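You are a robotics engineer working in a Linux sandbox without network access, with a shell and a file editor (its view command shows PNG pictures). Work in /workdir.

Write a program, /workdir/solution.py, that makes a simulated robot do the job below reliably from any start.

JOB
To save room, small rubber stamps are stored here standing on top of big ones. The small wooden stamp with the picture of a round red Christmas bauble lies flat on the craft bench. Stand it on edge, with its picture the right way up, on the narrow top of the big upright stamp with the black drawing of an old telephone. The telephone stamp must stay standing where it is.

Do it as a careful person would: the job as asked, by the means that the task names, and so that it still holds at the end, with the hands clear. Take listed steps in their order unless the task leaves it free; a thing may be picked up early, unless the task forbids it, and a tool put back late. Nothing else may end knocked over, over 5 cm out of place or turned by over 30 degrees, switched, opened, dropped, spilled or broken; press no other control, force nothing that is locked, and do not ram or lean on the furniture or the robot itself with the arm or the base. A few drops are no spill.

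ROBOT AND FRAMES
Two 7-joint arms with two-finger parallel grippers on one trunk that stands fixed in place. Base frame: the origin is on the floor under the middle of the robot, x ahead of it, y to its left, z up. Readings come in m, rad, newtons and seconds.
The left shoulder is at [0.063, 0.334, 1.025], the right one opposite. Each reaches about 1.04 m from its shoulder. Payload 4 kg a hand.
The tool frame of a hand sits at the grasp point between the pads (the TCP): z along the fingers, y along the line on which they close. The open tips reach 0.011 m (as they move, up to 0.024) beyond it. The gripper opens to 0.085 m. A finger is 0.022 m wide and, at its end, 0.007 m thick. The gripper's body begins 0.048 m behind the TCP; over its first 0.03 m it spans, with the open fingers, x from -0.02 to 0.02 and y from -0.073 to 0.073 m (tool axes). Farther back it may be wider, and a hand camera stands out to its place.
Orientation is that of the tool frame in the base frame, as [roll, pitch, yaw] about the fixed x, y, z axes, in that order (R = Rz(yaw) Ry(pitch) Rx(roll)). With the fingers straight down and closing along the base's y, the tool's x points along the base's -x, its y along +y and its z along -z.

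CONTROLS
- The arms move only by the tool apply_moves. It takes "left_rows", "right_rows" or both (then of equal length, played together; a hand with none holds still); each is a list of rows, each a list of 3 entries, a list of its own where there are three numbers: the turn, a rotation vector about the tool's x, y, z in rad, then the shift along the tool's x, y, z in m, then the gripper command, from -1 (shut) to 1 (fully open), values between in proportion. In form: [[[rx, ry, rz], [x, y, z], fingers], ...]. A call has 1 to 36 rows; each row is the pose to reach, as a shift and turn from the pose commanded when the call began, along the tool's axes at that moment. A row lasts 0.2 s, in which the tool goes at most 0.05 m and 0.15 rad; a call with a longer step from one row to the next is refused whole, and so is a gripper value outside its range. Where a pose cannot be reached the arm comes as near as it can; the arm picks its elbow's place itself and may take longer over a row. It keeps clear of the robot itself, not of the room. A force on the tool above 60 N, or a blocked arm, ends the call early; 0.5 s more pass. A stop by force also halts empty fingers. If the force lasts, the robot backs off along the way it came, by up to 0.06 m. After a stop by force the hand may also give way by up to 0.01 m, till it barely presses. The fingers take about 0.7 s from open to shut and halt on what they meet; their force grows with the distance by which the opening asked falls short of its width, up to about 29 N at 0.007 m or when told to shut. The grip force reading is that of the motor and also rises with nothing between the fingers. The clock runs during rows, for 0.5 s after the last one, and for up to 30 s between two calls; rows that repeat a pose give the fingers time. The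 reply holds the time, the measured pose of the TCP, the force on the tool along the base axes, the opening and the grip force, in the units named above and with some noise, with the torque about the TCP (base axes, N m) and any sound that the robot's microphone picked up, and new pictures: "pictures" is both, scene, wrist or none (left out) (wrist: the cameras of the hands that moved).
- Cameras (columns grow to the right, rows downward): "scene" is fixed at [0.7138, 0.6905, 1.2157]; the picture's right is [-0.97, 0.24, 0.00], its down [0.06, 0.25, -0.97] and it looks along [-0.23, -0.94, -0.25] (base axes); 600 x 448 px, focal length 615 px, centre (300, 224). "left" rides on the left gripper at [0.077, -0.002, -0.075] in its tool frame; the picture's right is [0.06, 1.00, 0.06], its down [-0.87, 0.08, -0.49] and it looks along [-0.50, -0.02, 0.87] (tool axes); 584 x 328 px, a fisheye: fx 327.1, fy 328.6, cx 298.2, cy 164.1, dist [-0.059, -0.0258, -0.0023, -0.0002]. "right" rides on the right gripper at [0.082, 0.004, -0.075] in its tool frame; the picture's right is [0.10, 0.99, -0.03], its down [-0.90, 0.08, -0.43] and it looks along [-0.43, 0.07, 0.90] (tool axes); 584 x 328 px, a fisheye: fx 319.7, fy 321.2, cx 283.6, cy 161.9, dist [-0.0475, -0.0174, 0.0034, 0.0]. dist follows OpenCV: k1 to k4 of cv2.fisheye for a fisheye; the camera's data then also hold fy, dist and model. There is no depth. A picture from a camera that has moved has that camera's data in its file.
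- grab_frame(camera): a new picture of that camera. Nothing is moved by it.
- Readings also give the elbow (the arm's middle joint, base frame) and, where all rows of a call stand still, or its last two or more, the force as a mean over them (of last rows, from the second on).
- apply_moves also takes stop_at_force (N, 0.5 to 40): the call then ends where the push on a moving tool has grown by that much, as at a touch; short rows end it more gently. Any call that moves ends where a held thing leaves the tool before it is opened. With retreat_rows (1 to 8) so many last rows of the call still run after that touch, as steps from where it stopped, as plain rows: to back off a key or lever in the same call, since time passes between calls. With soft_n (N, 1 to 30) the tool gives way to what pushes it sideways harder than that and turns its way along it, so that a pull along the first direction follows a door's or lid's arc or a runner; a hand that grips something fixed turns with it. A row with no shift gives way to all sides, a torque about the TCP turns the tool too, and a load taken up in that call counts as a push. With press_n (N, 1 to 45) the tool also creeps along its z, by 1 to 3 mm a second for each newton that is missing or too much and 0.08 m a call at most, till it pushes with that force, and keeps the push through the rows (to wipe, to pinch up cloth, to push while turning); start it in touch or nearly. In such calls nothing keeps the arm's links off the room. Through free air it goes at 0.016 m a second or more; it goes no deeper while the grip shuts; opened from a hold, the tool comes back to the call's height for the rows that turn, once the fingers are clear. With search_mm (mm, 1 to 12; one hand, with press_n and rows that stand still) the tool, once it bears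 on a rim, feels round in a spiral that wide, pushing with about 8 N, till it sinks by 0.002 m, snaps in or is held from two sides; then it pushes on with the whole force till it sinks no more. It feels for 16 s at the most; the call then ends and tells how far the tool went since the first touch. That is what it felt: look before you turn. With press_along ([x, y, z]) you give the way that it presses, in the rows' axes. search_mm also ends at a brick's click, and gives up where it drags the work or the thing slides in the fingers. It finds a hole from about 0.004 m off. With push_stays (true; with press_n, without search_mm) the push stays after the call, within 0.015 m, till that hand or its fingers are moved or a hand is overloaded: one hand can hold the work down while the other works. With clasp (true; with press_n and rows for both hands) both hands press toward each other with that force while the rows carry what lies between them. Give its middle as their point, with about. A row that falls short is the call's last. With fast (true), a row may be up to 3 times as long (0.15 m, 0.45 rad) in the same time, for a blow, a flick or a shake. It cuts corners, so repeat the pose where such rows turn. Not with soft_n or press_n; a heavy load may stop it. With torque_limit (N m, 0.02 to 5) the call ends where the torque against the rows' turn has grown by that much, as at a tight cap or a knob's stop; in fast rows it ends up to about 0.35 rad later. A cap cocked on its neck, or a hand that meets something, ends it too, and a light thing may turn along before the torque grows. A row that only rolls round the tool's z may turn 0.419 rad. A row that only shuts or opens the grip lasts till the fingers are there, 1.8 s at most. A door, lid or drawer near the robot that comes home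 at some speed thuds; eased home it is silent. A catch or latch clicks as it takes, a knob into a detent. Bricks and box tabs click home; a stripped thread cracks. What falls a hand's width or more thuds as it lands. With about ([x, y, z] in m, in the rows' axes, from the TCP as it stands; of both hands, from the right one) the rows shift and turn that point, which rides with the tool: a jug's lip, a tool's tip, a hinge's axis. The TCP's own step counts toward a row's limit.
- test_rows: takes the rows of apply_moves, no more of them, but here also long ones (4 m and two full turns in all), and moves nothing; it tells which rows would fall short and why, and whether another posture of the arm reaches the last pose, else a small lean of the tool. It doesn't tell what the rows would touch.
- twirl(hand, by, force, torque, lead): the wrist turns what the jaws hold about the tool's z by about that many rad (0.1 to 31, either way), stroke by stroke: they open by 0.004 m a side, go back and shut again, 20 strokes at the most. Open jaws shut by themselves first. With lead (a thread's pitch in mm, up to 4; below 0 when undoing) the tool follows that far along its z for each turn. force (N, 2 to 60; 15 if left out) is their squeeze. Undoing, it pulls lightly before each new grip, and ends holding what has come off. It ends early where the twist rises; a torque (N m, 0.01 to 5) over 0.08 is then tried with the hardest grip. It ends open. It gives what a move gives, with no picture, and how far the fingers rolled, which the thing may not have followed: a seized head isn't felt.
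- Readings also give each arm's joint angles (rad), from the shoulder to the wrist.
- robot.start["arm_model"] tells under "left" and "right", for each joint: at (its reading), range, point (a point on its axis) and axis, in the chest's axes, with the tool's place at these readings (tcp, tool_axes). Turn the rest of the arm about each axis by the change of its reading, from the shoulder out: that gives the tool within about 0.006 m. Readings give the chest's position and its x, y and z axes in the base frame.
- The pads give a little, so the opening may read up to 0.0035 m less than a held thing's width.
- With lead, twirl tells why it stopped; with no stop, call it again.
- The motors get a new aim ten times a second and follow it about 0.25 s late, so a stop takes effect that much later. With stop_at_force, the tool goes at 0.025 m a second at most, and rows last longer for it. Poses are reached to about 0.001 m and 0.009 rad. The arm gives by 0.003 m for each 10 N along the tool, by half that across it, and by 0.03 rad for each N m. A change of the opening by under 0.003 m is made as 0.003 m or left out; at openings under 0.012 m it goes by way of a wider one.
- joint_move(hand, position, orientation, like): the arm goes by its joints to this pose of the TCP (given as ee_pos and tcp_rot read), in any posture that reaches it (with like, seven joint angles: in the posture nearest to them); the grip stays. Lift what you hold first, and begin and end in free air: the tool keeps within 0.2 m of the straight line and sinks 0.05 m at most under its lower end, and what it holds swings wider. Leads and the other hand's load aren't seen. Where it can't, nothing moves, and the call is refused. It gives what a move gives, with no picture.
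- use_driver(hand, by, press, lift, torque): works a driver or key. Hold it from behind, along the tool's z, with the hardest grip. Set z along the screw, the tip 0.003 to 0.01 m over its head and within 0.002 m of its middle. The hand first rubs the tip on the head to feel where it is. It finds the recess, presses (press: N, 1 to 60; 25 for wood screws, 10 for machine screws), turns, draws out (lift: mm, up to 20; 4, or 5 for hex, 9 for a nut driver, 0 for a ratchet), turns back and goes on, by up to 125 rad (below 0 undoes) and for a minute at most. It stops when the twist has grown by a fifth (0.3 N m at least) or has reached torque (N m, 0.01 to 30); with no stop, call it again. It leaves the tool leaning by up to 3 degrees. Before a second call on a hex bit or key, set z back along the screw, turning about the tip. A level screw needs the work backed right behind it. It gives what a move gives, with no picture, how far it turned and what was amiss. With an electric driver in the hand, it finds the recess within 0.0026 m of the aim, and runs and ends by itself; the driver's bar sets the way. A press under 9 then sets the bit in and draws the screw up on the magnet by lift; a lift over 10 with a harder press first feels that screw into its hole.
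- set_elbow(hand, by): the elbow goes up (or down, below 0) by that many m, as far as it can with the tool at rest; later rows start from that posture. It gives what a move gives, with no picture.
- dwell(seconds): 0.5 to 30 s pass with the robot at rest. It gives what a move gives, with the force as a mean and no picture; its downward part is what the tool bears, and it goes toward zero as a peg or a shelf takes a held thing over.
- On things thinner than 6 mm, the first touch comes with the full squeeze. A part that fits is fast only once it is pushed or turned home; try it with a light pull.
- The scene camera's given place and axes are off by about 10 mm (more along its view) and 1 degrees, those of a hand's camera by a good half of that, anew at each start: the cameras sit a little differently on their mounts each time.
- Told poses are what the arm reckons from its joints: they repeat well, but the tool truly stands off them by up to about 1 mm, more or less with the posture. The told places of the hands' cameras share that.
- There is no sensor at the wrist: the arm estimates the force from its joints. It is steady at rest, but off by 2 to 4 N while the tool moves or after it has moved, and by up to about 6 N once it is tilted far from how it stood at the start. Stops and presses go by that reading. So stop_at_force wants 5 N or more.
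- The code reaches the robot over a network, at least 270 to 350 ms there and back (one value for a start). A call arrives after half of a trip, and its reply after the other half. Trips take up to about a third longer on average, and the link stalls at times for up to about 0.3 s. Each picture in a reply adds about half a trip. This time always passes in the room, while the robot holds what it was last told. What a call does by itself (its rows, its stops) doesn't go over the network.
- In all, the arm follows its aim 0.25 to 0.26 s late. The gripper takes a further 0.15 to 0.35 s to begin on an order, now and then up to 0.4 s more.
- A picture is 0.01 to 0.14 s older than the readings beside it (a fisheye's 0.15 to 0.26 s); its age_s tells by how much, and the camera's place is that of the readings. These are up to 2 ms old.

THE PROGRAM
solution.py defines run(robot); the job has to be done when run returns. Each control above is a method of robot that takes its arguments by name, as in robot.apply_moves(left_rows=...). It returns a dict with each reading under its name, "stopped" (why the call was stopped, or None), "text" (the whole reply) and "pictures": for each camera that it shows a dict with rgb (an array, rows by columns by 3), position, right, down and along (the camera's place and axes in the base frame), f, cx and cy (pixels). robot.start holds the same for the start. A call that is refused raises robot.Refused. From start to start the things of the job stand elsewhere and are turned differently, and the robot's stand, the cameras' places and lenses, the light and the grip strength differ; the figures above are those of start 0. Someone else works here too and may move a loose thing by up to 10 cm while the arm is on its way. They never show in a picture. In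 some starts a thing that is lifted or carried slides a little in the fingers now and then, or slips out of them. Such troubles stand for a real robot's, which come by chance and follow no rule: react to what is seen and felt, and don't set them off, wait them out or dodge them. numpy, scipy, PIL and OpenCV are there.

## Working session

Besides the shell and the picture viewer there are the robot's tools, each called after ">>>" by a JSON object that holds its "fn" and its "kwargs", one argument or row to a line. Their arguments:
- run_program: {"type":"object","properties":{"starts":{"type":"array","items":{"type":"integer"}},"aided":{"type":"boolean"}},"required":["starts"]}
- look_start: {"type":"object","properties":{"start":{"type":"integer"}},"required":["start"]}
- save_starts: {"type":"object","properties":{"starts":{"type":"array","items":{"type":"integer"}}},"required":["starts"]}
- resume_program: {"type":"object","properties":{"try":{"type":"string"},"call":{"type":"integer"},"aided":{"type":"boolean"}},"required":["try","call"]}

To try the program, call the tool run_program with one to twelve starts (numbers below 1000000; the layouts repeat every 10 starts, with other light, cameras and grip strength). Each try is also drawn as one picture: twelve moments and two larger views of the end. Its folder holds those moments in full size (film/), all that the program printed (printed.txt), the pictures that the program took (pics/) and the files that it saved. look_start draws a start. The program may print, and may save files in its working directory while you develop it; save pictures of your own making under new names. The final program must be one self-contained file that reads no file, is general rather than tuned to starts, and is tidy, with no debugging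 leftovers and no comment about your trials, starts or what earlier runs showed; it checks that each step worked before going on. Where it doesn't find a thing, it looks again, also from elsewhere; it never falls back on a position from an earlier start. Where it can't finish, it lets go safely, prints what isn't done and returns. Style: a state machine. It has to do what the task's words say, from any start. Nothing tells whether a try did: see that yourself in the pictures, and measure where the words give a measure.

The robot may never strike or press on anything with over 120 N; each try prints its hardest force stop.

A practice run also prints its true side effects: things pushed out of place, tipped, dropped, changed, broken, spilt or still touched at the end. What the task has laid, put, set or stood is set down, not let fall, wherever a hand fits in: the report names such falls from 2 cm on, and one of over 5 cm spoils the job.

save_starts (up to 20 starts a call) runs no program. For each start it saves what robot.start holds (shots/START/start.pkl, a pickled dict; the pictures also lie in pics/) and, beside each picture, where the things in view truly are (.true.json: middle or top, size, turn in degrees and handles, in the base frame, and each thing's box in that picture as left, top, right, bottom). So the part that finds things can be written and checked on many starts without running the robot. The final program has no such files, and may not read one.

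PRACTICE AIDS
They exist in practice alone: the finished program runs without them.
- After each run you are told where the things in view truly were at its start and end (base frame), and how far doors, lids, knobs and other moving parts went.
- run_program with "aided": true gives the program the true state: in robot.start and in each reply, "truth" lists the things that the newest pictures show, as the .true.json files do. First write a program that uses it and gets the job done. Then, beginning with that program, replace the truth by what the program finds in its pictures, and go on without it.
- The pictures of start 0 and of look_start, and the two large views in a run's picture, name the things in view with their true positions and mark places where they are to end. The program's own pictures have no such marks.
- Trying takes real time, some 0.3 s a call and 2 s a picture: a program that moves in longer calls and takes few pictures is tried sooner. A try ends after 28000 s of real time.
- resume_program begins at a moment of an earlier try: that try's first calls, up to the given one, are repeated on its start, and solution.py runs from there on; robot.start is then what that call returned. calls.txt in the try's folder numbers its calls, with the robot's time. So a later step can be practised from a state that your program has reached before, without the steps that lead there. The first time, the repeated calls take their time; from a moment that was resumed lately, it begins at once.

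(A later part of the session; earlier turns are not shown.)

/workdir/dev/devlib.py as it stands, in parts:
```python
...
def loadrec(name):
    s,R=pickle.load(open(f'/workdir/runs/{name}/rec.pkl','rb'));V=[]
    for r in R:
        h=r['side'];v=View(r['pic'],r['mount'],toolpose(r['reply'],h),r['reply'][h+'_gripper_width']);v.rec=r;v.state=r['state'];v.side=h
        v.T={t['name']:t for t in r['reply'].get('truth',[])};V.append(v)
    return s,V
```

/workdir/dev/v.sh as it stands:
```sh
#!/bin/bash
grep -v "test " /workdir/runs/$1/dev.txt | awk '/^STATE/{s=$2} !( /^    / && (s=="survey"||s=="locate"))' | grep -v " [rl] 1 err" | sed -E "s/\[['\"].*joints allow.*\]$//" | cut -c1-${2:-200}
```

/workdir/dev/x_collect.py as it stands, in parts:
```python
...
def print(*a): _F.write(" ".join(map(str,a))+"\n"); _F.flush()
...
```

>>> {"fn": "run_program", "kwargs": {
  "starts": [20,21,22,23,24,25,26,27,28,39],
  "aided": true
}}

```text
start 20: the program ran to its end; ended at 660 s after 294 calls; force stops 0; side effects: none; picture: runs/011_start20/film.png
truly, at the start (base frame, m): bauble stamp middle [0.754, -0.077, 0.875], turned -80.0 degrees; telephone stamp middle [0.718, 0.132, 0.906], turned 31.0 degrees
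truly, at the end (base frame, m): bauble stamp middle [0.688, -0.059, 0.891], turned -105.0 degrees; telephone stamp middle [0.718, 0.132, 0.906], turned 31.0 degrees; leaf stamp middle [0.845, 0.311, 0.875], turned -123.0 degrees; greeting stamp middle [0.862, 0.171, 0.875], turned -115.0 degrees; star stamp middle [0.952, 0.22, 0.875], turned -57.0 degrees; daisy stamp middle [0.965, 0.321, 0.875], turned -47.0 degrees; stamp brush middle [0.818, 0.479, 0.88], turned -51.0 degrees; ink pad middle [0.872, 0.03, 0.871], turned -108.0 degrees; snowflake stamp middle [0.977, 0.117, 0.875], turned -94.0 degrees; button stamp middle [0.974, 0.455, 0.879], turned 11.0 degrees; lamp head middle [0.709, -0.739, 1.056], turned to 0.0 degrees (shut -80.0, open 20.0); noel stamp middle [1.075, 0.246, 0.879], turned -90.0 degrees; peace stamp middle [1.073, 0.176, 0.879], turned -91.0 degrees; gift stamp middle [1.092, 0.226, 0.903], turned -84.0 degrees; joy stamp middle [1.077, 0.317, 0.879], turned -92.0 degrees; bell stamp middle [1.088, 0.311, 0.903], turned -99.0 degrees
truly, parts that move: lamp head turns from -80 (shut) to 20 (open) degrees: 0 at the start, 0 to 0 on the way, 0 at the end
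Setback: the small stamp was not found
Setback: the small stamp was not found
Setback: the small stamp was not found
Setback: the small stamp was not found
Not done: the bauble stamp was not stood on the telephone stamp (the small stamp was not found).

start 21: the program ran to its end; ended at 1060 s after 443 calls; force stops 0; side effects: none; picture: runs/011_start21/film.png
truly, at the start (base frame, m): bauble stamp middle [0.705, -0.174, 0.862], turned -78.0 degrees; telephone stamp middle [0.687, 0.124, 0.893], turned -26.0 degrees
truly, at the end (base frame, m): bauble stamp middle [0.661, -0.147, 0.878], turned -164.0 degrees; telephone stamp middle [0.687, 0.124, 0.893], turned -26.0 degrees; leaf stamp middle [0.881, 0.178, 0.862], turned -125.0 degrees; stamp brush middle [0.905, 0.356, 0.867], turned -108.0 degrees; greeting stamp middle [0.864, 0.061, 0.862], turned -66.0 degrees; daisy stamp middle [0.976, 0.162, 0.862], turned -51.0 degrees; star stamp middle [0.975, 0.077, 0.862], turned -80.0 degrees; button stamp middle [1.022, 0.296, 0.866], turned 1.0 degrees; thanks stamp middle [1.048, 0.378, 0.866], turned -4.0 degrees; lamp head middle [0.557, -0.83, 1.044], turned to 0.0 degrees (shut -80.0, open 20.0); snowflake stamp middle [0.97, -0.039, 0.862], turned -39.0 degrees; ink pad middle [0.865, -0.122, 0.858], turned -114.0 degrees; bin lid middle [1.116, 0.324, 0.923], turned -7.0 degrees; joy stamp middle [1.102, 0.139, 0.866], turned -98.0 degrees; small card middle [0.946, 0.56, 0.851], turned -9.0 degrees; bell stamp middle [1.112, 0.132, 0.89], turned -105.0 degrees
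truly, parts that move: lamp head turns from -80 (shut) to 20 (open) degrees: 0 at the start, 0 to 0 on the way, 0 at the end
Setback: the small stamp has moved
Setback: the small stamp has moved
Setback: the small stamp has moved
Setback: the small stamp was not found
Setback: the small stamp was not found
Setback: the small stamp was not found
Setback: the small stamp was not found
Not done: the bauble stamp was not stood on the telephone stamp (the small stamp was not found).

start 22: the program ran to its end; ended at 748 s after 317 calls; force stops 0; side effects: none; picture: runs/011_start22/film.png
truly, at the start (base frame, m): bauble stamp middle [0.797, -0.199, 0.873], turned -94.0 degrees; telephone stamp middle [0.745, 0.109, 0.904], turned -180.0 degrees
truly, at the end (base frame, m): bauble stamp middle [0.718, -0.09, 0.889], turned 90.0 degrees; telephone stamp middle [0.745, 0.109, 0.904], turned -180.0 degrees; leaf stamp middle [0.938, 0.162, 0.873], turned -29.0 degrees; stamp brush middle [0.957, 0.345, 0.878], turned -62.0 degrees; greeting stamp middle [0.938, 0.025, 0.873], turned -124.0 degrees; daisy stamp middle [1.061, 0.157, 0.873], turned -68.0 degrees; star stamp middle [1.041, 0.051, 0.873], turned -100.0 degrees; button stamp middle [1.089, 0.283, 0.877], turned 6.0 degrees; ink pad middle [0.899, -0.097, 0.869], turned -54.0 degrees; thanks stamp middle [1.107, 0.368, 0.877], turned 1.0 degrees; snowflake stamp middle [1.037, -0.048, 0.873], turned -122.0 degrees; bin lid middle [1.181, 0.32, 0.933], turned -2.0 degrees; joy stamp middle [1.168, 0.129, 0.877], turned -96.0 degrees; lamp head middle [0.664, -0.857, 1.054], turned to 0.0 degrees (shut -80.0, open 20.0); bell stamp middle [1.179, 0.123, 0.901], turned -103.0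 degrees; stamp bin middle [1.181, 0.32, 0.898], turned -2.0 degrees
truly, parts that move: lamp head turns from -80 (shut) to 20 (open) degrees: 0 at the start, 0 to 0 on the way, 0 at the end
Setback: the small stamp was not found
Setback: the small stamp was not found
Setback: the small stamp was not found
Setback: the small stamp was not found
Not done: the bauble stamp was not stood on the telephone stamp (the small stamp was not found).

start 23: the program ran to its end; ended at 716 s after 322 calls; force stops 0; side effects: none; picture: runs/011_start23/film.png
truly, at the start (base frame, m): bauble stamp middle [0.809, -0.065, 0.866], turned -96.0 degrees; telephone stamp middle [0.711, 0.159, 0.897], turned -45.0 degrees
truly, at the end (base frame, m): bauble stamp middle [0.779, -0.027, 0.882], turned 45.0 degrees; telephone stamp middle [0.711, 0.159, 0.897], turned -45.0 degrees; leaf stamp middle [0.896, 0.343, 0.866], turned -91.0 degrees; greeting stamp middle [0.931, 0.209, 0.866], turned -91.0 degrees; daisy stamp middle [1.002, 0.34, 0.866], turned -59.0 degrees; stamp brush middle [0.904, 0.507, 0.871], turned -59.0 degrees; star stamp middle [1.029, 0.23, 0.866], turned -84.0 degrees; snowflake stamp middle [1.03, 0.137, 0.866], turned -112.0 degrees; ink pad middle [0.928, -0.014, 0.862], turned -61.0 degrees; button stamp middle [1.034, 0.475, 0.87], turned 13.0 degrees; lamp head middle [0.8, -0.725, 1.048], turned to 0.0 degrees (shut -80.0, open 20.0); joy stamp middle [1.133, 0.32, 0.87], turned -80.0 degrees; bell stamp middle [1.145, 0.316, 0.894], turned -87.0 degrees; noel stamp middle [1.146, 0.251, 0.87], turned -78.0 degrees
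truly, parts that move: lamp head turns from -80 (shut) to 20 (open) degrees: 0 at the start, 0 to 0 on the way, 0 at the end
Setback: the small stamp was not found
Setback: the small stamp was not found
Setback: the small stamp was not found
Setback: the small stamp was not found
Not done: the bauble stamp was not stood on the telephone stamp (the small stamp was not found).

start 24: the program ran to its end; ended at 1018 s after 444 calls; force stops 0; side effects: none; picture: runs/011_start24/film.png
truly, at the start (base frame, m): bauble stamp middle [0.823, -0.082, 0.873], turned -103.0 degrees; telephone stamp middle [0.726, 0.212, 0.904], turned 167.0 degrees
truly, at the end (base frame, m): bauble stamp middle [0.721, -0.028, 0.889], turned 179.0 degrees; telephone stamp middle [0.726, 0.212, 0.904], turned 167.0 degrees; greeting stamp middle [0.924, 0.162, 0.873], turned -135.0 degrees; ink pad middle [0.934, -0.046, 0.869], turned -107.0 degrees; lamp head middle [0.745, -0.75, 1.054], turned to 0.0 degrees (shut -80.0, open 20.0); leaf stamp middle [0.927, 0.317, 0.873], turned -73.0 degrees; star stamp middle [1.03, 0.198, 0.873], turned -159.0 degrees; snowflake stamp middle [1.051, 0.081, 0.873], turned -112.0 degrees; blank card middle [0.912, -0.217, 0.862], turned -76.0 degrees; ink pad lid middle [1.048, -0.05, 0.867], turned -91.0 degrees; daisy stamp middle [1.026, 0.295, 0.873], turned -119.0 degrees
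truly, parts that move: lamp head turns from -80 (shut) to 20 (open) degrees: 0 at the start, 0 to 0 on the way, 0 at the end
Setback: the small stamp can't be made out between the fingers
Setback: the small stamp can't be made out between the fingers
Setback: the small stamp was not found
Setback: the small stamp was not found
Setback: the small stamp was not found
Setback: the small stamp was not found
Not done: the bauble stamp was not stood on the telephone stamp (the small stamp was not found).

start 25: the program ran to its end; ended at 1130 s after 471 calls; force stops 0; side effects: none; picture: runs/011_start25/film.png
truly, at the start (base frame, m): bauble stamp middle [0.825, -0.123, 0.868], turned -77.0 degrees; telephone stamp middle [0.775, 0.151, 0.899], turned -8.0 degrees
truly, at the end (base frame, m): bauble stamp middle [0.772, 0.152, 0.97], turned -8.0 degrees; telephone stamp middle [0.775, 0.151, 0.899], turned -8.0 degrees; leaf stamp middle [0.912, 0.27, 0.868], turned -50.0 degrees; greeting stamp middle [0.931, 0.147, 0.868], turned -115.0 degrees; stamp brush middle [0.912, 0.445, 0.873], turned -124.0 degrees; daisy stamp middle [1.035, 0.28, 0.868], turned -77.0 degrees; star stamp middle [1.037, 0.161, 0.868], turned -134.0 degrees; button stamp middle [1.048, 0.406, 0.872], turned 10.0 degrees; ink pad middle [0.892, -0.029, 0.864], turned -128.0 degrees; snowflake stamp middle [1.053, 0.077, 0.868], turned -72.0 degrees; joy stamp middle [1.147, 0.268, 0.872], turned -88.0 degrees; bell stamp middle [1.158, 0.262, 0.896], turned -95.0 degrees; noel stamp middle [1.151, 0.197, 0.872], turned -86.0 degrees; gift stamp middle [1.169, 0.178, 0.896], turned -80.0 degrees; bin lid middle [1.137, 0.45, 0.928], turned 2.0 degrees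; peace stamp middle [1.154, 0.127, 0.872], turned -87.0 degrees
truly, parts that move: lamp head turns from -80 (shut) to 20 (open) degrees: 0 at the start, 0 to 0 on the way, 0 at the end
Setback: the small stamp was not found
Setback: the small stamp has moved
Setback: the small stamp was not found
Setback: the small stamp was not found
Setback: the small stamp was not found
Not done: the bauble stamp was not stood on the telephone stamp (the small stamp was not found).

start 26: the program ran to its end; ended at 594 s after 253 calls; force stops 0; side effects: none; picture: runs/011_start26/film.png
truly, at the start (base frame, m): bauble stamp middle [0.726, -0.206, 0.878], turned -110.0 degrees; telephone stamp middle [0.639, 0.079, 0.909], turned -50.0 degrees
truly, at the end (base frame, m): bauble stamp middle [0.599, -0.208, 0.894], turned 45.0 degrees; telephone stamp middle [0.639, 0.079, 0.909], turned -50.0 degrees; ink pad middle [0.831, -0.161, 0.874], turned -102.0 degrees; greeting stamp middle [0.869, 0.043, 0.878], turned -105.0 degrees; leaf stamp middle [0.874, 0.172, 0.878], turned -89.0 degrees; snowflake stamp middle [0.97, -0.038, 0.878], turned -106.0 degrees; star stamp middle [0.968, 0.049, 0.878], turned -63.0 degrees; ink pad lid middle [0.964, -0.187, 0.873], turned -85.0 degrees; blank card middle [0.87, -0.304, 0.867], turned -95.0 degrees; daisy stamp middle [0.975, 0.155, 0.878], turned -82.0 degrees; let it snow stamp middle [1.087, -0.068, 0.882], turned -98.0 degrees; peace stamp middle [1.096, 0.002, 0.882], turned -97.0 degrees; mitten stamp middle [1.106, -0.05, 0.906], turned -102.0 degrees; stamp brush middle [0.874, 0.339, 0.883], turned -67.0 degrees; noel stamp middle [1.105, 0.072, 0.882], turned -96.0 degrees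; gift stamp middle [1.119, 0.049, 0.906], turned -90.0 degrees
truly, parts that move: lamp head turns from -80 (shut) to 20 (open) degrees: 0 at the start, 0 to 0 on the way, 0 at the end
Setback: the arm fell short
Setback: the arm fell short
Setback: the arm fell short
Setback: the arm fell short
Setback: the arm fell short
Setback: the arm fell short
Setback: the arm fell short
Setback: the arm fell short
Setback: the small stamp was not found
Setback: the small stamp was not found
Setback: the small stamp was not found
Not done: the bauble stamp was not stood on the telephone stamp (the small stamp was not found).

start 27: the program ran to its end; ended at 1395 s after 623 calls; force stops 0; side effects: none; picture: runs/011_start27/film.png
truly, at the start (base frame, m): bauble stamp middle [0.814, -0.038, 0.882], turned -77.0 degrees; telephone stamp middle [0.785, 0.161, 0.912], turned 79.0 degrees
truly, at the end (base frame, m): bauble stamp middle [0.748, 0.362, 0.898], turned 45.0 degrees; telephone stamp middle [0.785, 0.161, 0.912], turned 79.0 degrees; leaf stamp middle [0.899, 0.336, 0.882], turned -122.0 degrees; greeting stamp middle [0.911, 0.221, 0.882], turned -119.0 degrees; stamp brush middle [0.889, 0.498, 0.887], turned -88.0 degrees; ink pad middle [0.906, 0.077, 0.878], turned -72.0 degrees; daisy stamp middle [0.999, 0.352, 0.882], turned -76.0 degrees; star stamp middle [1.013, 0.258, 0.882], turned -138.0 degrees
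truly, parts that move: lamp head turns from -80 (shut) to 20 (open) degrees: 0 at the start, 0 to 0 on the way, 0 at the end
Setback: the small stamp can't be made out between the fingers
Setback: the small stamp can't be made out between the fingers
Setback: the small stamp can't be made out between the fingers
Setback: the small stamp can't be made out between the fingers
Setback: stopped in row 11 (left hand): the held thing left the tool; the commanded pose is now the measured one
Setback: stopped in row 24 (left hand): the held thing left the tool; the commanded pose is now the measured one
Setback: the small stamp was not found
Setback: the small stamp was not found
Setback: the small stamp was not found
Setback: the small stamp was not found
Not done: the bauble stamp was not stood on the telephone stamp (the small stamp was not found).

start 28: the program ran to its end; ended at 1016 s after 378 calls; force stops 0; side effects: none; picture: runs/011_start28/film.png
truly, at the start (base frame, m): bauble stamp middle [0.802, -0.168, 0.863], turned -110.0 degrees; telephone stamp middle [0.714, 0.051, 0.894], turned 81.0 degrees
truly, at the end (base frame, m): bauble stamp middle [0.69, -0.297, 0.877], turned 91.0 degrees; telephone stamp middle [0.714, 0.051, 0.894], turned 81.0 degrees; leaf stamp middle [0.907, 0.215, 0.863], turned -134.0 degrees; greeting stamp middle [0.929, 0.072, 0.863], turned -106.0 degrees; stamp brush middle [0.904, 0.375, 0.868], turned -86.0 degrees; daisy stamp middle [1.015, 0.207, 0.863], turned -58.0 degrees; ink pad middle [0.899, -0.063, 0.859], turned -119.0 degrees; star stamp middle [1.027, 0.098, 0.863], turned -155.0 degrees; snowflake stamp middle [1.025, 0.001, 0.863], turned -40.0 degrees; button stamp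 middle [1.053, 0.341, 0.867], turned 8.0 degrees; noel stamp middle [1.151, 0.121, 0.867], turned -91.0 degrees; ink pad lid middle [0.984, -0.163, 0.857], turned -135.0 degrees; joy stamp middle [1.154, 0.191, 0.867], turned -93.0 degrees; bell stamp middle [1.165, 0.185, 0.891], turned -100.0 degrees; thanks stamp middle [1.067, 0.426, 0.867], turned 3.0 degrees; peace stamp middle [1.148, 0.051, 0.867], turned -92.0 degrees
truly, parts that move: lamp head turns from -80 (shut) to 20 (open) degrees: 0 at the start, 0 to 0 on the way, 0 at the end
Setback: the small stamp has moved
Setback: the small stamp has moved
Setback: the small stamp was not found
Setback: the small stamp was not found
Setback: the small stamp was not found
Setback: the small stamp was not found
Not done: the bauble stamp was not stood on the telephone stamp (the small stamp was not found).

start 39: the program ran to its end; ended at 918 s after 387 calls; force stops 0; side effects: none; picture: runs/011_start39/film.png
truly, at the start (base frame, m): bauble stamp middle [0.787, -0.221, 0.863], turned -103.0 degrees; telephone stamp middle [0.798, 0.022, 0.894], turned 34.0 degrees
truly, at the end (base frame, m): bauble stamp middle [0.719, -0.269, 0.877], turned -45.0 degrees; telephone stamp middle [0.798, 0.022, 0.894], turned 34.0 degrees; leaf stamp middle [0.927, 0.165, 0.863], turned -72.0 degrees; greeting stamp middle [0.933, 0.015, 0.863], turned -136.0 degrees; star stamp middle [1.03, 0.048, 0.863], turned -111.0 degrees; daisy stamp middle [1.044, 0.141, 0.863], turned -89.0 degrees; stamp brush middle [0.951, 0.34, 0.868], turned -67.0 degrees; ink pad middle [0.931, -0.138, 0.859], turned -110.0 degrees; snowflake stamp middle [1.043, -0.041, 0.863], turned -86.0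 degrees; button stamp middle [1.083, 0.286, 0.867], turned 5.0 degrees; noel stamp middle [1.157, 0.062, 0.867], turned -95.0 degrees; joy stamp middle [1.165, 0.132, 0.867], turned -97.0 degrees; bell stamp middle [1.175, 0.126, 0.891], turned -104.0 degrees; peace stamp middle [1.149, -0.008, 0.867], turned -96.0 degrees; gift stamp middle [1.172, 0.04, 0.891], turned -89.0 degrees; thanks stamp middle [1.103, 0.37, 0.867], turned 0.0 degrees
Setback: stopped in row 23 (right hand): the held thing left the tool; the commanded pose is now the measured one
Setback: the small stamp can't be made out between the fingers
Setback: the small stamp was not found
Setback: the small stamp was not found
Setback: the small stamp was not found
Setback: the small stamp was not found
Not done: the bauble stamp was not stood on the telephone stamp (the small stamp was not found).
```

```bash
cd /workdir/dev; for s in 20 21 22 23 24 25 26 27 28 39; do echo "== $s"; grep "WANT\|REACHED\|SETBACK\|  plan" ../runs/011_start$s/dev.txt | cut -c1-140 | uniq | head -14; done; ./v.sh 011_start26 220 | grep -B6 -A3 "fell short" | head -60
```

```text
== 20
WANT {'face': 4}
  plan right 32 3.2420 False [ 0.66   -0.09    0.8931] [ 0.7541  0.135  -0.6428] [-0.1664  0.6209 -0.766 ]
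  plan right 1 1.5443 False [ 0.69   -0.06    0.8928] [ 0.0443 -0.1679 -0.9848] [ 0.1677 -0.0449 -0.9848]
SETBACK the small stamp was not found [0.5397 0.4699 1.2048]
SETBACK the small stamp was not found [ 0.5387 -0.469   1.2044]
SETBACK the small stamp was not found [0.5392 0.4713 1.2047]
SETBACK the small stamp was not found [ 0.5389 -0.47    1.2018]
== 21
WANT {'face': 5}
  plan right 32 3.8381 False [ 0.66   -0.15    0.8796] [ 0.7485  0.1631 -0.6428] [-0.1664  0.6209 -0.766 ]
  plan right 68 2.2183 False [ 0.66   -0.09    0.8609] [ 0.1718 -0.6194 -0.766 ] [ 0.383  -0.6634 -0.6428]
SETBACK the small stamp has moved [ 0.6585 -0.135   0.8859]
  plan right 69 2.4783 False [ 0.66   -0.09    0.8609] [ 0.1425 -0.4793 -0.866 ] [ 0.433 -0.75  -0.5  ]
SETBACK the small stamp has moved [ 0.66   -0.1373  0.8877]
  plan right 6 2.5037 False [ 0.66   -0.09    0.8609] [ 0.2497 -0.8293 -0.5   ] [ 0.25  -0.433 -0.866]
SETBACK the small stamp has moved [ 0.642  -0.0841  0.9341]
  plan left 68 2.6699 False [ 0.66   -0.09    0.8609] [ 0.181  -0.6168 -0.766 ] [ 0.1983 -0.7399 -0.6428]
SETBACK the small stamp was not found [ 0.5401 -0.4699  1.2053]
  plan left 68 2.6700 False [ 0.66   -0.09    0.8599] [ 0.1903 -0.614  -0.766 ] [ 0.1983 -0.7399 -0.6428]
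SETBACK the small stamp was not found [ 0.5401 -0.4712  1.2051]
  plan left 68 2.6699 False [ 0.66   -0.09    0.8607] [ 0.1853 -0.6155 -0.766 ] [ 0.1983 -0.7399 -0.6428]
SETBACK the small stamp was not found [ 0.5396 -0.4703  1.205 ]
== 22
WANT {'face': 1}
  plan right 29 4.2607 False [ 0.69   -0.24    0.8757] [ 0.3413 -0.0223 -0.9397] [-0.0885  0.3304 -0.9397]
  plan right 50 2.8842 False [ 0.69   -0.24    0.8892] [ 0.1982 -0.74   -0.6428] [ 0.1664 -0.6209 -0.766 ]
  plan right 55 1.3813 False [ 0.72   -0.09    0.8892] [-0.0445  0.1678 -0.9848] [ 0.1736 -0.     -0.9848]
SETBACK the small stamp was not found [0.5396 0.4698 1.2055]
SETBACK the small stamp was not found [ 0.5407 -0.4702  1.205 ]
SETBACK the small stamp was not found [0.5402 0.4722 1.2024]
SETBACK the small stamp was not found [ 0.5404 -0.472   1.2026]
== 23
WANT {'face': 1}
  plan right 31 5.0003 False [ 0.78   -0.03    0.8688] [ 0.6391 -0.0691 -0.766 ] [ 0.1664  0.6209 -0.766 ]
  plan right 185 3.7880 False [ 0.78   -0.03    0.8802] [ 0.7394 -0.2003 -0.6428] [ 0.5567 -0.3214 -0.766 ]
  plan right 77 2.2484 False [ 0.78   -0.03    0.8822] [ 0.386   0.6617 -0.6428] [ 0.4545  0.4545 -0.766 ]
SETBACK the small stamp was not found [0.5398 0.4702 1.2044]
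SETBACK the small stamp was not found [ 0.5399 -0.4709  1.2042]
SETBACK the small stamp was not found [0.541  0.4703 1.2053]
SETBACK the small stamp was not found [ 0.5403 -0.4701  1.2052]
== 24
WANT {'face': 4}
  plan right 32 3.7281 False [ 0.72   -0.24    0.8911] [ 0.7466 -0.1714 -0.6428] [ 0.1664 -0.6209 -0.766 ]
SETBACK the small stamp can't be made out between the fingers [ 0.7175 -0.2315  0.8958]
SETBACK the small stamp can't be made out between the fingers [ 0.7194 -0.3511  0.9035]
  plan left 68 2.2911 False [ 0.75   -0.      0.8908] [-0.0057 -0.6428 -0.766 ] [ 0.4545 -0.4545 -0.766 ]
SETBACK the small stamp was not found [ 0.5378 -0.4685  1.2062]
  plan left 68 2.2979 False [ 0.75   -0.      0.8904] [-0.0074 -0.6427 -0.766 ] [ 0.4545 -0.4545 -0.766 ]
SETBACK the small stamp was not found [ 0.5391 -0.4694  1.2048]
  plan left 68 2.3163 False [ 0.75   -0.03    0.8891] [-0.0093 -0.6427 -0.766 ] [ 0.4545 -0.4545 -0.766 ]
SETBACK the small stamp was not found [ 0.5401 -0.4708  1.204 ]
  plan left 68 2.3165 False [ 0.75   -0.03    0.8893] [-0.0088 -0.6427 -0.766 ] [ 0.4545 -0.4545 -0.766 ]
SETBACK the small stamp was not found [ 0.5412 -0.4713  1.2048]
== 25
WANT {'face': 2}
  plan right 32 4.0484 False [ 0.78   -0.06    0.8849] [ 0.7475  0.1675 -0.6428] [ 0.5567 -0.3214 -0.766 ]
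  plan right 104 2.4429 False [ 0.75  -0.     0.883] [ 0.3847  0.6624 -0.6428] [ 0.4545  0.4545 -0.766 ]
SETBACK the small stamp was not found [0.5409 0.4707 1.2043]
REACHED {'face': 2}
  plan left 168 3.6532 False [ 0.72   -0.      0.8828] [ 0.3562 -0.3509 -0.866 ] [ 0.433  0.25  -0.866]
SETBACK the small stamp has moved [0.7425 0.0079 0.8898]
  plan left 191 3.6859 False [0.78   0.3    0.8828] [ 0.2422 -0.2415 -0.9397] [ 0.2962  0.171  -0.9397]
SETBACK the small stamp was not found [ 0.5382 -0.4693  1.2061]
SETBACK the small stamp was not found [0.5409 0.471  1.2053]
  plan left 76 1.9296 True [0.7736 0.1481 0.9692] [ 0.3188 -0.5581 -0.766 ] [ 0.7584 -0.1081 -0.6428]
SETBACK the small stamp was not found [ 0.5397 -0.4694  1.2059]
== 26
WANT {'face': 1}
  plan right 147 3.4628 False [ 0.69   -0.12    0.8811] [ 0.1694  0.4704 -0.866 ] [ 0.3536 -0.3536 -0.866 ]
  plan right 50 2.3122 False [ 0.6    -0.21    0.8946] [ 0.5373  0.546  -0.6428] [-0.4545  0.4545 -0.766 ]
SETBACK the arm fell short [ 0.6149 -0.2396  0.9634]
SETBACK the arm fell short [ 0.5979 -0.2446  1.0107]
SETBACK the arm fell short [ 0.5876 -0.2491  1.0401]
SETBACK the arm fell short [ 0.579  -0.251   1.0629]
SETBACK the arm fell short [ 0.5735 -0.2508  1.0767]
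SETBACK the arm fell short [ 0.5689 -0.2512  1.0875]
SETBACK the arm fell short [ 0.564  -0.2507  1.0991]
SETBACK the arm fell short [ 0.5558 -0.251   1.1171]
SETBACK the small stamp was not found [0.5398 0.4705 1.204 ]
SETBACK the small stamp was not found [ 0.5409 -0.4685  1.2067]
SETBACK the small stamp was not found [0.5412 0.4714 1.2054]
== 27
WANT {'face': 1}
  plan right 30 4.6291 False [ 0.72   -0.12    0.8851] [ 0.488   0.1091 -0.866 ] [ 0.     0.5   -0.866]
  plan left 50 3.6271 False [ 0.69   -0.09    0.8986] [ 0.0001 -0.766  -0.6428] [-0.     -0.6428 -0.766 ]
  plan left 50 3.2995 False [0.69   0.39   0.8981] [ 0.0004 -0.766  -0.6428] [ 0.      0.6428 -0.766 ]
SETBACK the small stamp can't be made out between the fingers [0.6899 0.3745 0.9043]
  plan left 50 3.3038 False [0.72   0.3    0.8981] [ 0.5409  0.5424 -0.6428] [ 0.4545 -0.4545 -0.766 ]
SETBACK the small stamp can't be made out between the fingers [0.7118 0.3085 0.9127]
SETBACK the small stamp can't be made out between the fingers [0.7114 0.3084 0.9323]
SETBACK the small stamp can't be made out between the fingers [0.7109 0.3082 0.9455]
  plan left 24 3.0046 False [0.69   0.39   0.8988] [ 0.349   0.3581 -0.866 ] [ 0.     0.866 -0.5  ]
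SETBACK stopped in row 11 (left hand): the held thing left the tool; the commanded pose is now the measured one [0.7436 0.3824 0.9393]
  plan left 185 3.8986 False [0.72   0.39   0.8968] [ 0.4941  0.5854 -0.6428] [ 0.6209 -0.1664 -0.766 ]
SETBACK stopped in row 24 (left hand): the held thing left the tool; the commanded pose is now the measured one [0.7101 0.3975 0.9465]
  plan left 140 2.2716 False [0.75   0.36   0.8988] [ 0.2389  0.5967 -0.766 ] [ 0.5417  0.5417 -0.6428]
== 28
WANT {'face': 5}
  plan right 149 4.2664 False [ 0.69   -0.3     0.8781] [ 0.2608  0.7203 -0.6428] [-0.      0.6428 -0.766 ]
  plan right 203 2.2946 False [ 0.72   -0.21    0.8611] [ 0.0006 -0.6428 -0.766 ] [ 0.383  -0.6634 -0.6428]
SETBACK the small stamp has moved [ 0.689  -0.2472  0.9505]
  plan right 204 2.5469 False [ 0.72   -0.21    0.8611] [ 0.0074 -0.4999 -0.866 ] [ 0.6124 -0.6124 -0.5   ]
SETBACK the small stamp has moved [ 0.6885 -0.2578  0.957 ]
  plan left 159 3.4228 False [ 0.72   -0.15    0.8611] [ 0.0098 -0.866  -0.5   ] [ 0.3536 -0.3536 -0.866 ]
SETBACK the small stamp was not found [ 0.5397 -0.4702  1.2048]
SETBACK the small stamp was not found [0.5401 0.4703 1.2046]
SETBACK the small stamp was not found [ 0.5384 -0.4683  1.2056]
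  plan left 159 3.5191 False [ 0.72   -0.15    0.8612] [ 0.0026 -0.866  -0.5   ] [ 0.3536 -0.3536 -0.866 ]
SETBACK the small stamp was not found [ 0.5409 -0.4699  1.2043]
== 39
WANT {'face': 2}
  plan right 32 4.0102 False [ 0.78   -0.21    0.8797] [ 0.7485 -0.163  -0.6428] [ 0.4545 -0.4545 -0.766 ]
  plan right 104 2.4590 False [ 0.75   -0.18    0.8775] [ 0.5431  0.5402 -0.6428] [ 0.4545  0.4545 -0.766 ]
SETBACK stopped in row 23 (right hand): the held thing left the tool; the commanded pose is now the measured one [ 0.7516 -0.1945  0.9291]
  plan right 185 3.2921 False [ 0.69   -0.18    0.8775] [ 0.7511 -0.1507 -0.6428] [ 0.1664 -0.6209 -0.766 ]
SETBACK the small stamp can't be made out between the fingers [ 0.6871 -0.1708  0.8854]
  plan right 189 1.6669 False [ 0.72   -0.27    0.8775] [ 0. -0. -1.] [-0.  0. -1.]
SETBACK the small stamp was not found [0.5393 0.4699 1.2064]
SETBACK the small stamp was not found [ 0.5406 -0.4705  1.2035]
SETBACK the small stamp was not found [0.539  0.4696 1.2045]
SETBACK the small stamp was not found [ 0.5409 -0.4708  1.2061]
  held [0.  0.1 0.3] [ 0.2 -0.3  0.1] [20] bau [ 0.5982 -0.2082  0.8948] yaw 44.8 tilt 0.6 w 52.1 score 0.96 | ERR [-0.8 -0.2  0.8] true 45.0 0
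  touched True off [-0.     -0.      0.0001]
STATE release right cpu 19.2
    170.5000 r 3 err [ 0.  -0.1  0. ] 0.0000 F [0.1, -2.1, 0.9] w 0.0583  
    172.3000 r 3 err [0.  0.1 0. ] 0.0000 F [0.2, -2.0, 0.9] w 0.0744  
    174.3000 r 6 err [-2.4  2.8 -5.7] 0.0060 F [0.5, -1.9, -3.0] w 0.0744  
SETBACK the arm fell short [ 0.6149 -0.2396  0.9634]
STATE recover right cpu 19.2
    175.8000 r 3 err [-0.1 -0.2  0. ] 0.0020 F [0.6, -1.9, -2.9] w 0.0744  
    177.1000 r 6 err [ 11.2  17.5 -51.9] 0.0090 F [0.4, -1.2, -2.7] w 0.0744  
STATE locate right cpu 19.2
  glimpse [21] bau [ 0.5983 -0.2081  0.8951] yaw 44.8 tilt 0.0 w 52.1 score 0.95 | ERR [-0.7 -0.1  1.1] true 45.0 0
SETBACK the arm fell short [ 0.5979 -0.2446  1.0107]
STATE recover right cpu 19.6
    181.6000 r 3 err [ 0.  -0.1 -0.1] 0.0000 F [0.0, -2.0, -1.4] w 0.0744  
    182.9000 r 6 err [ 10.8  18.2 -53.7] 0.0130 F [0.5, -2.1, -2.2] w 0.0744  
STATE locate right cpu 19.6
  glimpse [22] bau [ 0.5984 -0.2082  0.8953] yaw 44.9 tilt 0.0 w 52.1 score 0.94 | ERR [-0.6 -0.2  1.3] true 45.0 0
SETBACK the arm fell short [ 0.5876 -0.2491  1.0401]
STATE recover right cpu 19.9
    187.2000 r 3 err [0.  0.1 0.3] 0.0030 F [0.0, -1.9, -2.6] w 0.0744  
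    188.3000 r 6 err [ 11.1  21.7 -60.2] 0.0000 F [0.2, -2.0, -3.7] w 0.0744  
STATE locate right cpu 20.0
  glimpse [23] bau [ 0.5986 -0.2089  0.8965] yaw 44.6 tilt 0.0 w 52.1 score 0.90 | ERR [-0.4 -0.9  2.5] true 45.0 0
SETBACK the arm fell short [ 0.579  -0.251   1.0629]
STATE recover right cpu 20.3
STATE locate right cpu 20.3
SETBACK the arm fell short [ 0.5735 -0.2508  1.0767]
STATE recover right cpu 21.5
STATE locate right cpu 21.5
SETBACK the arm fell short [ 0.5689 -0.2512  1.0875]
STATE recover right cpu 21.7
STATE locate right cpu 21.7
SETBACK the arm fell short [ 0.564  -0.2507  1.0991]
STATE recover right cpu 22.0
STATE locate right cpu 22.0
SETBACK the arm fell short [ 0.5558 -0.251   1.1171]
STATE recover right cpu 22.5
STATE locate right cpu 22.5
SETBACK the small stamp was not found [0.5398 0.4705 1.204 ]
```

```bash
cd /workdir/dev; cat b_kin.py; python3 - <<'E'
from devlib import *
s,V=loadrec('011_start26')
print([j['range'] for j in s['arm_model']['right']['joints']] if 'joints' in s['arm_model']['right'] else s['arm_model']['right'])
for i in range(15,29): r=V[i].rec['reply']; print(i,V[i].state,r['right_joint angles'],r['right_elbow'],r['left_ee_pos'])
E
grep -n "fell short" -B2 ../runs/011_start26/dev.txt | cut -c1-300 | head -40
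```

```text
from a_head import *  #DEV


# ---------------------------------------------------------------------------------------------
# Arm geometry
# ---------------------------------------------------------------------------------------------

class Kinematics:
    """Shoulder-elbow-wrist model of one arm, taken from the robot's own description."""

    def __init__(self, start, side):
        model = start["arm_model"][side]
        chest = Pose(np.array(start["chest position"]), np.array(start["chest axes"]).T)
        undo, points, axes = Pose(np.zeros(3), np.eye(3)), [], []
        for at, point, axis in zip(model["at"], np.array(model["point"]), np.array(model["axis"])):
            points.append(undo.outward(point))
            axes.append(undo.R @ axis)
            back = turn(-at * axis)
            undo = undo @ Pose(point - back @ point, back)
        self.shoulder = chest.outward(np.append(points[0][:2], points[1][2]))
        self.upper = points[3][2] - points[1][2]
        self.fore = points[5][2] - points[3][2]
        self.hand = undo.outward(np.array(model["tcp"]))[2] - points[5][2]
        self.stretched_tool = undo.R @ np.array(model["tool_axes"]).T
        self.signs = np.round(np.sum(axes, axis=1))
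        self.low, self.high = np.array(model["range"]).T
        self.reach = self.upper + self.fore - 0.008
        self.outside = np.sign(self.shoulder[1])

    def slack(self, p, R):
        """How much farther the wrist could be from the shoulder."""
        return self.reach - norm(p - self.hand * R[..., 2] - self.shoulder)

    def within_reach(self, pose, spare=0.015):
        """The pose, drawn level toward the shoulder as far as reaching it takes."""
        wrist = pose.p - self.hand * pose.R[:, 2] - self.shoulder
        allowed = np.sqrt(max((self.reach - spare) ** 2 - wrist[2] ** 2, 0.01))
        excess = max(norm(wrist[:2]) - allowed, 0.0)
        return pose.shifted(np.append(-excess * unit(wrist[:2]), 0.0))

    def postures(self, pose):
        """Joint angles for the pose, with the elbow at several places near its top and the wrist either way."""
        wrist = pose.p - self.hand * pose.R[:, 2] - self.shoulder
        line, span = unit(wrist), min(norm(wrist), self.reach)
        along = (self.upper ** 2 - self.fore ** 2 + span ** 2) / (2 * span)
        top = unit(UP - line * line[2])
        found = []
        for swivel in np.radians([-60, -40, -20, 0, 20, 40, 60]):
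            lean = np.cos(swivel) * top + np.sin(swivel) * np.cross(top, line)
            elbow = along * line + np.sqrt(self.upper ** 2 - along ** 2) * lean
            upper, fore = unit(elbow), unit(span * line - elbow)
            hinge = unit(np.cross(upper, fore))
            shoulder = self._zyz(np.column_stack([np.cross(hinge, upper), hinge, upper]), 1)
            in_wrist = np.array([np.cross(hinge, fore), hinge, fore]) @ pose.R @ self.stretched_tool.T
            found += [[*shoulder, np.arccos(upper @ fore), *self._zyz(in_wrist, sign)] for sign in (1, -1)]
        return np.array(found) * self.signs

    @staticmethod
    def _zyz(M, sign):
        return (np.arctan2(sign * M[1, 2], sign * M[0, 2]), sign * np.arccos(np.clip(M[2, 2], -1, 1)),
                np.arctan2(sign * M[2, 1], -sign * M[2, 0]))

    def forward(self, q):
        """For each posture: TCP, tool axes, and the joints' places and axes."""
        R, p = np.tile(np.eye(3), (len(q), 1, 1)), np.tile(self.shoulder, (len(q), 1))
        places, axes = [], []
        for joint, length in enumerate((0, self.upper, 0, self.fore, 0, self.hand, 0)):
            axis, a, b = (1, 2, 0) if joint % 2 else (2, 0, 1)
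            places.append(p)
            axes.append(R[:, :, axis] * self.signs[joint])
            angle = q[:, joint, None] * self.signs[joint]
            R[:, :, a], R[:, :, b] = (np.cos(angle) * R[:, :, a] + np.sin(angle) * R[:, :, b],
                                      np.cos(angle) * R[:, :, b] - np.sin(angle) * R[:, :, a])
            p = p + length * R[:, :, 2]
        return p, R @ self.stretched_tool, np.stack(places, axis=1), np.stack(axes, axis=1)

    def strain(self, postures, path):
        """How awkward the path is from each posture if the joints move as little as they can; inf if impossible."""
        q, worst = np.array(postures, float), np.zeros(len(postures))
        for pose in path:
            before = q
            for _ in range(4):
                p, R, places, axes = self.forward(q)
                error = np.hstack([pose.p - p, 0.5 * np.cross(R.transpose(0, 2, 1), pose.R.T).sum(axis=1)])
                J = np.concatenate([np.cross(axes, p[:, None] - places), axes], axis=2)
                q = q + (J @ np.linalg.solve(J.transpose(0, 2, 1) @ J + 1e-4 * np.eye(6), error[..., None]))[..., 0]
            margin = np.hstack([np.delete(q - self.low, 3, axis=1), self.high - q]).min(axis=1)
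            jump = np.abs(q - before).max(axis=1)
            elbow = places[:, 3] - self.shoulder
            strain = (np.maximum(0.4 - margin, 0) + np.maximum(jump - 0.3, 0) + 3 * np.maximum(0.12 - elbow[:, 2], 0))
            strain[(margin < 0.08) | (jump > 0.8) | (norm(error) > 0.004) | (elbow[:, 2] < 0.03)] = np.inf
            worst = np.maximum(worst, strain)
        self.last = q  #DEV
        return worst
{'at': [2.24641, -0.56636, 1.23081, 1.48301, 0.55048, 1.82457, 2.22285], 'range': [[-3.05433, 3.05433], [-2.19911, 2.19911], [-3.05433, 3.05433], [0.03491, 2.53073], [-3.05433, 3.05433], [-2.04204, 2.04204], [-3.05433, 3.05433]], 'point': [[0.06, -0.33, -0.1284], [0.0642, -0.3266, 0.0], [0.1398, -0.4107, 0.1775], [0.2055, -0.4962, 0.3583], [0.323, -0.3332, 0.4141], [0.3851, -0.2516, 0.4408], [0.3851, -0.2514, 0.2734]], 'axis': [[0.0, 0.0, 1.0], [-0.7803, -0.6254, 0.0], [-0.3356, 0.4187, -0.8439], [-0.7578, 0.4122, 0.5058], [-0.5869, -0.7693, -0.2523], [-0.795, 0.6066, -0.0004], [-0.0012, -0.0008, 1.0]], 'slides': [False, False, False, False, False, False, False], 'tcp': [0.3853, -0.2512, 0.1313], 'tool_axes': [[-1.0, -0.0002, -0.0012], [-0.0002, 1.0, 0.0008], [0.0012, 0.0008, -1.0]]}
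15 approach [-0.618, 0.796, -0.99, 1.85, 0.363, 0.096, 0.483] [0.2969, -0.5091, 1.3231] [0.5396, 0.4698, 1.2045]
16 grasp [-0.426, 0.895, -0.817, 1.775, 0.374, -0.005, 0.478] [0.3531, -0.471, 1.2911] [0.5396, 0.4698, 1.2045]
17 lift [-0.459, 0.836, -0.878, 1.745, 0.354, 0.089, 0.463] [0.3341, -0.4741, 1.311] [0.5396, 0.4698, 1.2045]
18 aim [-0.15, 1.155, -0.482, 0.541, -0.126, 1.943, -0.963] [0.438, -0.393, 1.1981] [0.5396, 0.4698, 1.2044]
19 aim [-0.157, 1.18, -0.471, 0.597, -0.117, 1.871, -0.93] [0.4421, -0.396, 1.188] [0.5396, 0.4698, 1.2045]
20 lower [-0.157, 1.183, -0.468, 0.607, -0.117, 1.859, -0.925] [0.4432, -0.3971, 1.186] [0.5396, 0.4698, 1.2045]
21 locate [-0.206, 1.171, -0.693, 0.435, 0.04, 2.047, -1.018] [0.437, -0.4159, 1.192] [0.5395, 0.4698, 1.2045]
22 locate [-0.248, 1.084, -0.74, 0.499, 0.031, 2.053, -1.058] [0.4169, -0.4268, 1.2259] [0.5396, 0.4697, 1.2045]
23 locate [-0.276, 1.051, -0.833, 0.525, 0.079, 2.059, -1.107] [0.4071, -0.4362, 1.238] [0.5396, 0.4698, 1.2045]
24 locate [-0.272, 0.99, -0.696, 0.559, -0.047, 2.051, -1.073] [0.395, -0.4311, 1.259] [0.5396, 0.4697, 1.2045]
25 locate [-0.319, 0.995, -0.909, 0.576, 0.093, 2.046, -1.157] [0.3901, -0.4468, 1.2579] [0.5396, 0.4697, 1.2045]
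26 locate [-0.328, 0.97, -0.909, 0.586, 0.075, 2.051, -1.164] [0.3839, -0.448, 1.2659] [0.5396, 0.4697, 1.2045]
27 locate [-0.337, 0.953, -0.913, 0.595, 0.061, 2.051, -1.175] [0.3779, -0.45, 1.2731] [0.5395, 0.4698, 1.2045]
28 locate [-0.363, 0.929, -0.976, 0.611, 0.079, 2.054, -1.215] [0.369, -0.4561, 1.281] [0.5396, 0.4697, 1.2045]
112-    172.3000 r 3 err [0.  0.1 0. ] 0.0000 F [0.2, -2.0, 0.9] w 0.0744  ["right joints allow a turn about the tool's z of: [2.269, -4.189]"]
113-    174.3000 r 6 err [-2.4  2.8 -5.7] 0.0060 F [0.5, -1.9, -3.0] w 0.0744  ['right hand out of reach, approached as far as the arm can: row 6 (row 6: joint 6 at its end (1 is at the shoulder); short by 0.007 m and 0.0 rad)', "right joints allow a turn about the tool's z of: [2.094, -4.189]"]
114:SETBACK the arm fell short [ 0.6149 -0.2396  0.9634]
--
120-  glimpse [21] bau [ 0.5983 -0.2081  0.8951] yaw 44.8 tilt 0.0 w 52.1 score 0.95 | ERR [-0.7 -0.1  1.1] true 45.0 0
121-    180.1000 r 8 err [  69.7   -6.5 -115.9] 0.0120 F [0.1, -1.9, -1.4] w 0.0744  ['right hand out of reach, approached as far as the arm can: row 2 (row 2: joint 6 at its end (1 is at the shoulder); short by 0.022 m and 0.017 rad)', "right joints allow a turn about the tool's z of: [2.094, -4.18
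122:SETBACK the arm fell short [ 0.5979 -0.2446  1.0107]
--
128-  glimpse [22] bau [ 0.5984 -0.2082  0.8953] yaw 44.9 tilt 0.0 w 52.1 score 0.94 | ERR [-0.6 -0.2  1.3] true 45.0 0
129-    185.7000 r 6 err [ 54.8  -5.7 -86.5] 0.0120 F [-0.1, -2.0, -2.5] w 0.0744  ['right hand out of reach, approached as far as the arm can: row 1 (row 1: joint 6 at its end (1 is at the shoulder); short by 0.007 m and 0.017 rad)', "right joints allow a turn about the tool's z of: [2.094, -4.189]
130:SETBACK the arm fell short [ 0.5876 -0.2491  1.0401]
--
136-  glimpse [23] bau [ 0.5986 -0.2089  0.8965] yaw 44.6 tilt 0.0 w 52.1 score 0.90 | ERR [-0.4 -0.9  2.5] true 45.0 0
137-    191.1000 r 5 err [ 43.8  -5.7 -63.7] 0.0150 F [1.6, -2.2, -1.9] w 0.0744  ['right hand out of reach, approached as far as the arm can: row 1 (row 1: joint 6 at its end (1 is at the shoulder); short by 0.008 m and 0.017 rad)', "right joints allow a turn about the tool's z of: [2.094, -4.189]"
138:SETBACK the arm fell short [ 0.579  -0.251   1.0629]
--
141-    192.1000 r 1 err [ 0.2 -0.1 -0.5] 0.0030 F [1.7, -2.4, -2.5] w 0.0744  ["right joints allow a turn about the tool's z of: [2.094, -4.189]"]
142-    194.5000 r 5 err [ 35.3  -4.2 -49.9] 0.0160 F [0.8, -2.3, -2.8] w 0.0744  ['right hand out of reach, approached as far as the arm can: row 1 (row 1: joint 6 at its end (1 is at the shoulder); short by 0.005 m and 0.017 rad)', "right joints allow a turn about the tool's z of: [1.92, -4.189]"]
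143:SETBACK the arm fell short [ 0.5735 -0.2508  1.0767]
--
146-    195.6000 r 1 err [0. 0. 0.] 0.0020 F [0.8, -2.1, -2.6] w 0.0744  ["right joints allow a turn about the tool's z of: [1.92, -4.189]"]
147-    197.0000 r 4 err [ 27.5  -4.  -39.1] 0.0070 F [0.1, -1.0, -1.4] w 0.0744  ['right hand out of reach, approached as far as the arm can: row 1 (row 1: joint 6 at its end (1 is at the shoulder); short by 0.007 m and 0.017 rad)', "right joints allow a turn about the tool's z of: [1.92, -4.189]"]
148:SETBACK the arm fell short [ 0.5689 -0.2512  1.0875]
--
151-    198.1000 r 1 err [-0.7  0.   1.4] 0.0020 F [0.4, -1.6, -2.0] w 0.0744  ["right joints allow a turn about the tool's z of: [1.92, -4.189]"]
152-    199.6000 r 3 err [ 21.1  -2.5 -27.5] 0.0100 F [1.3, -1.5, -1.7] w 0.0744  ['right hand out of reach, approached as far as the arm can: row 1 (row 1: joint 6 at its end (1 is at the shoulder); short by 0.008 m and 0.0 rad)', "right joints allow a turn about the tool's z of: [1.92, -4.363]"]
153:SETBACK the arm fell short [ 0.564  -0.2507  1.0991]
--
156-    200.6000 r 1 err [ 0.3  0.3 -0.3] 0.0030 F [1.1, -1.1, -1.8] w 0.0744  ["right joints allow a turn about the tool's z of: [1.92, -4.363]"]
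157-    202.4000 r 3 err [11.2 -2.9 -9.5] 0.0170 F [1.1, -2.0, -2.8] w 0.0744  ['right hand out of reach, approached as far as the arm can: row 2 (row 2: joint 6 at its end (1 is at the shoulder); short by 0.01 m and 0.017 rad)', "right joints allow a turn about the tool's z of: [1.92, -4.363]"]
158:SETBACK the arm fell short [ 0.5558 -0.251   1.1171]
```

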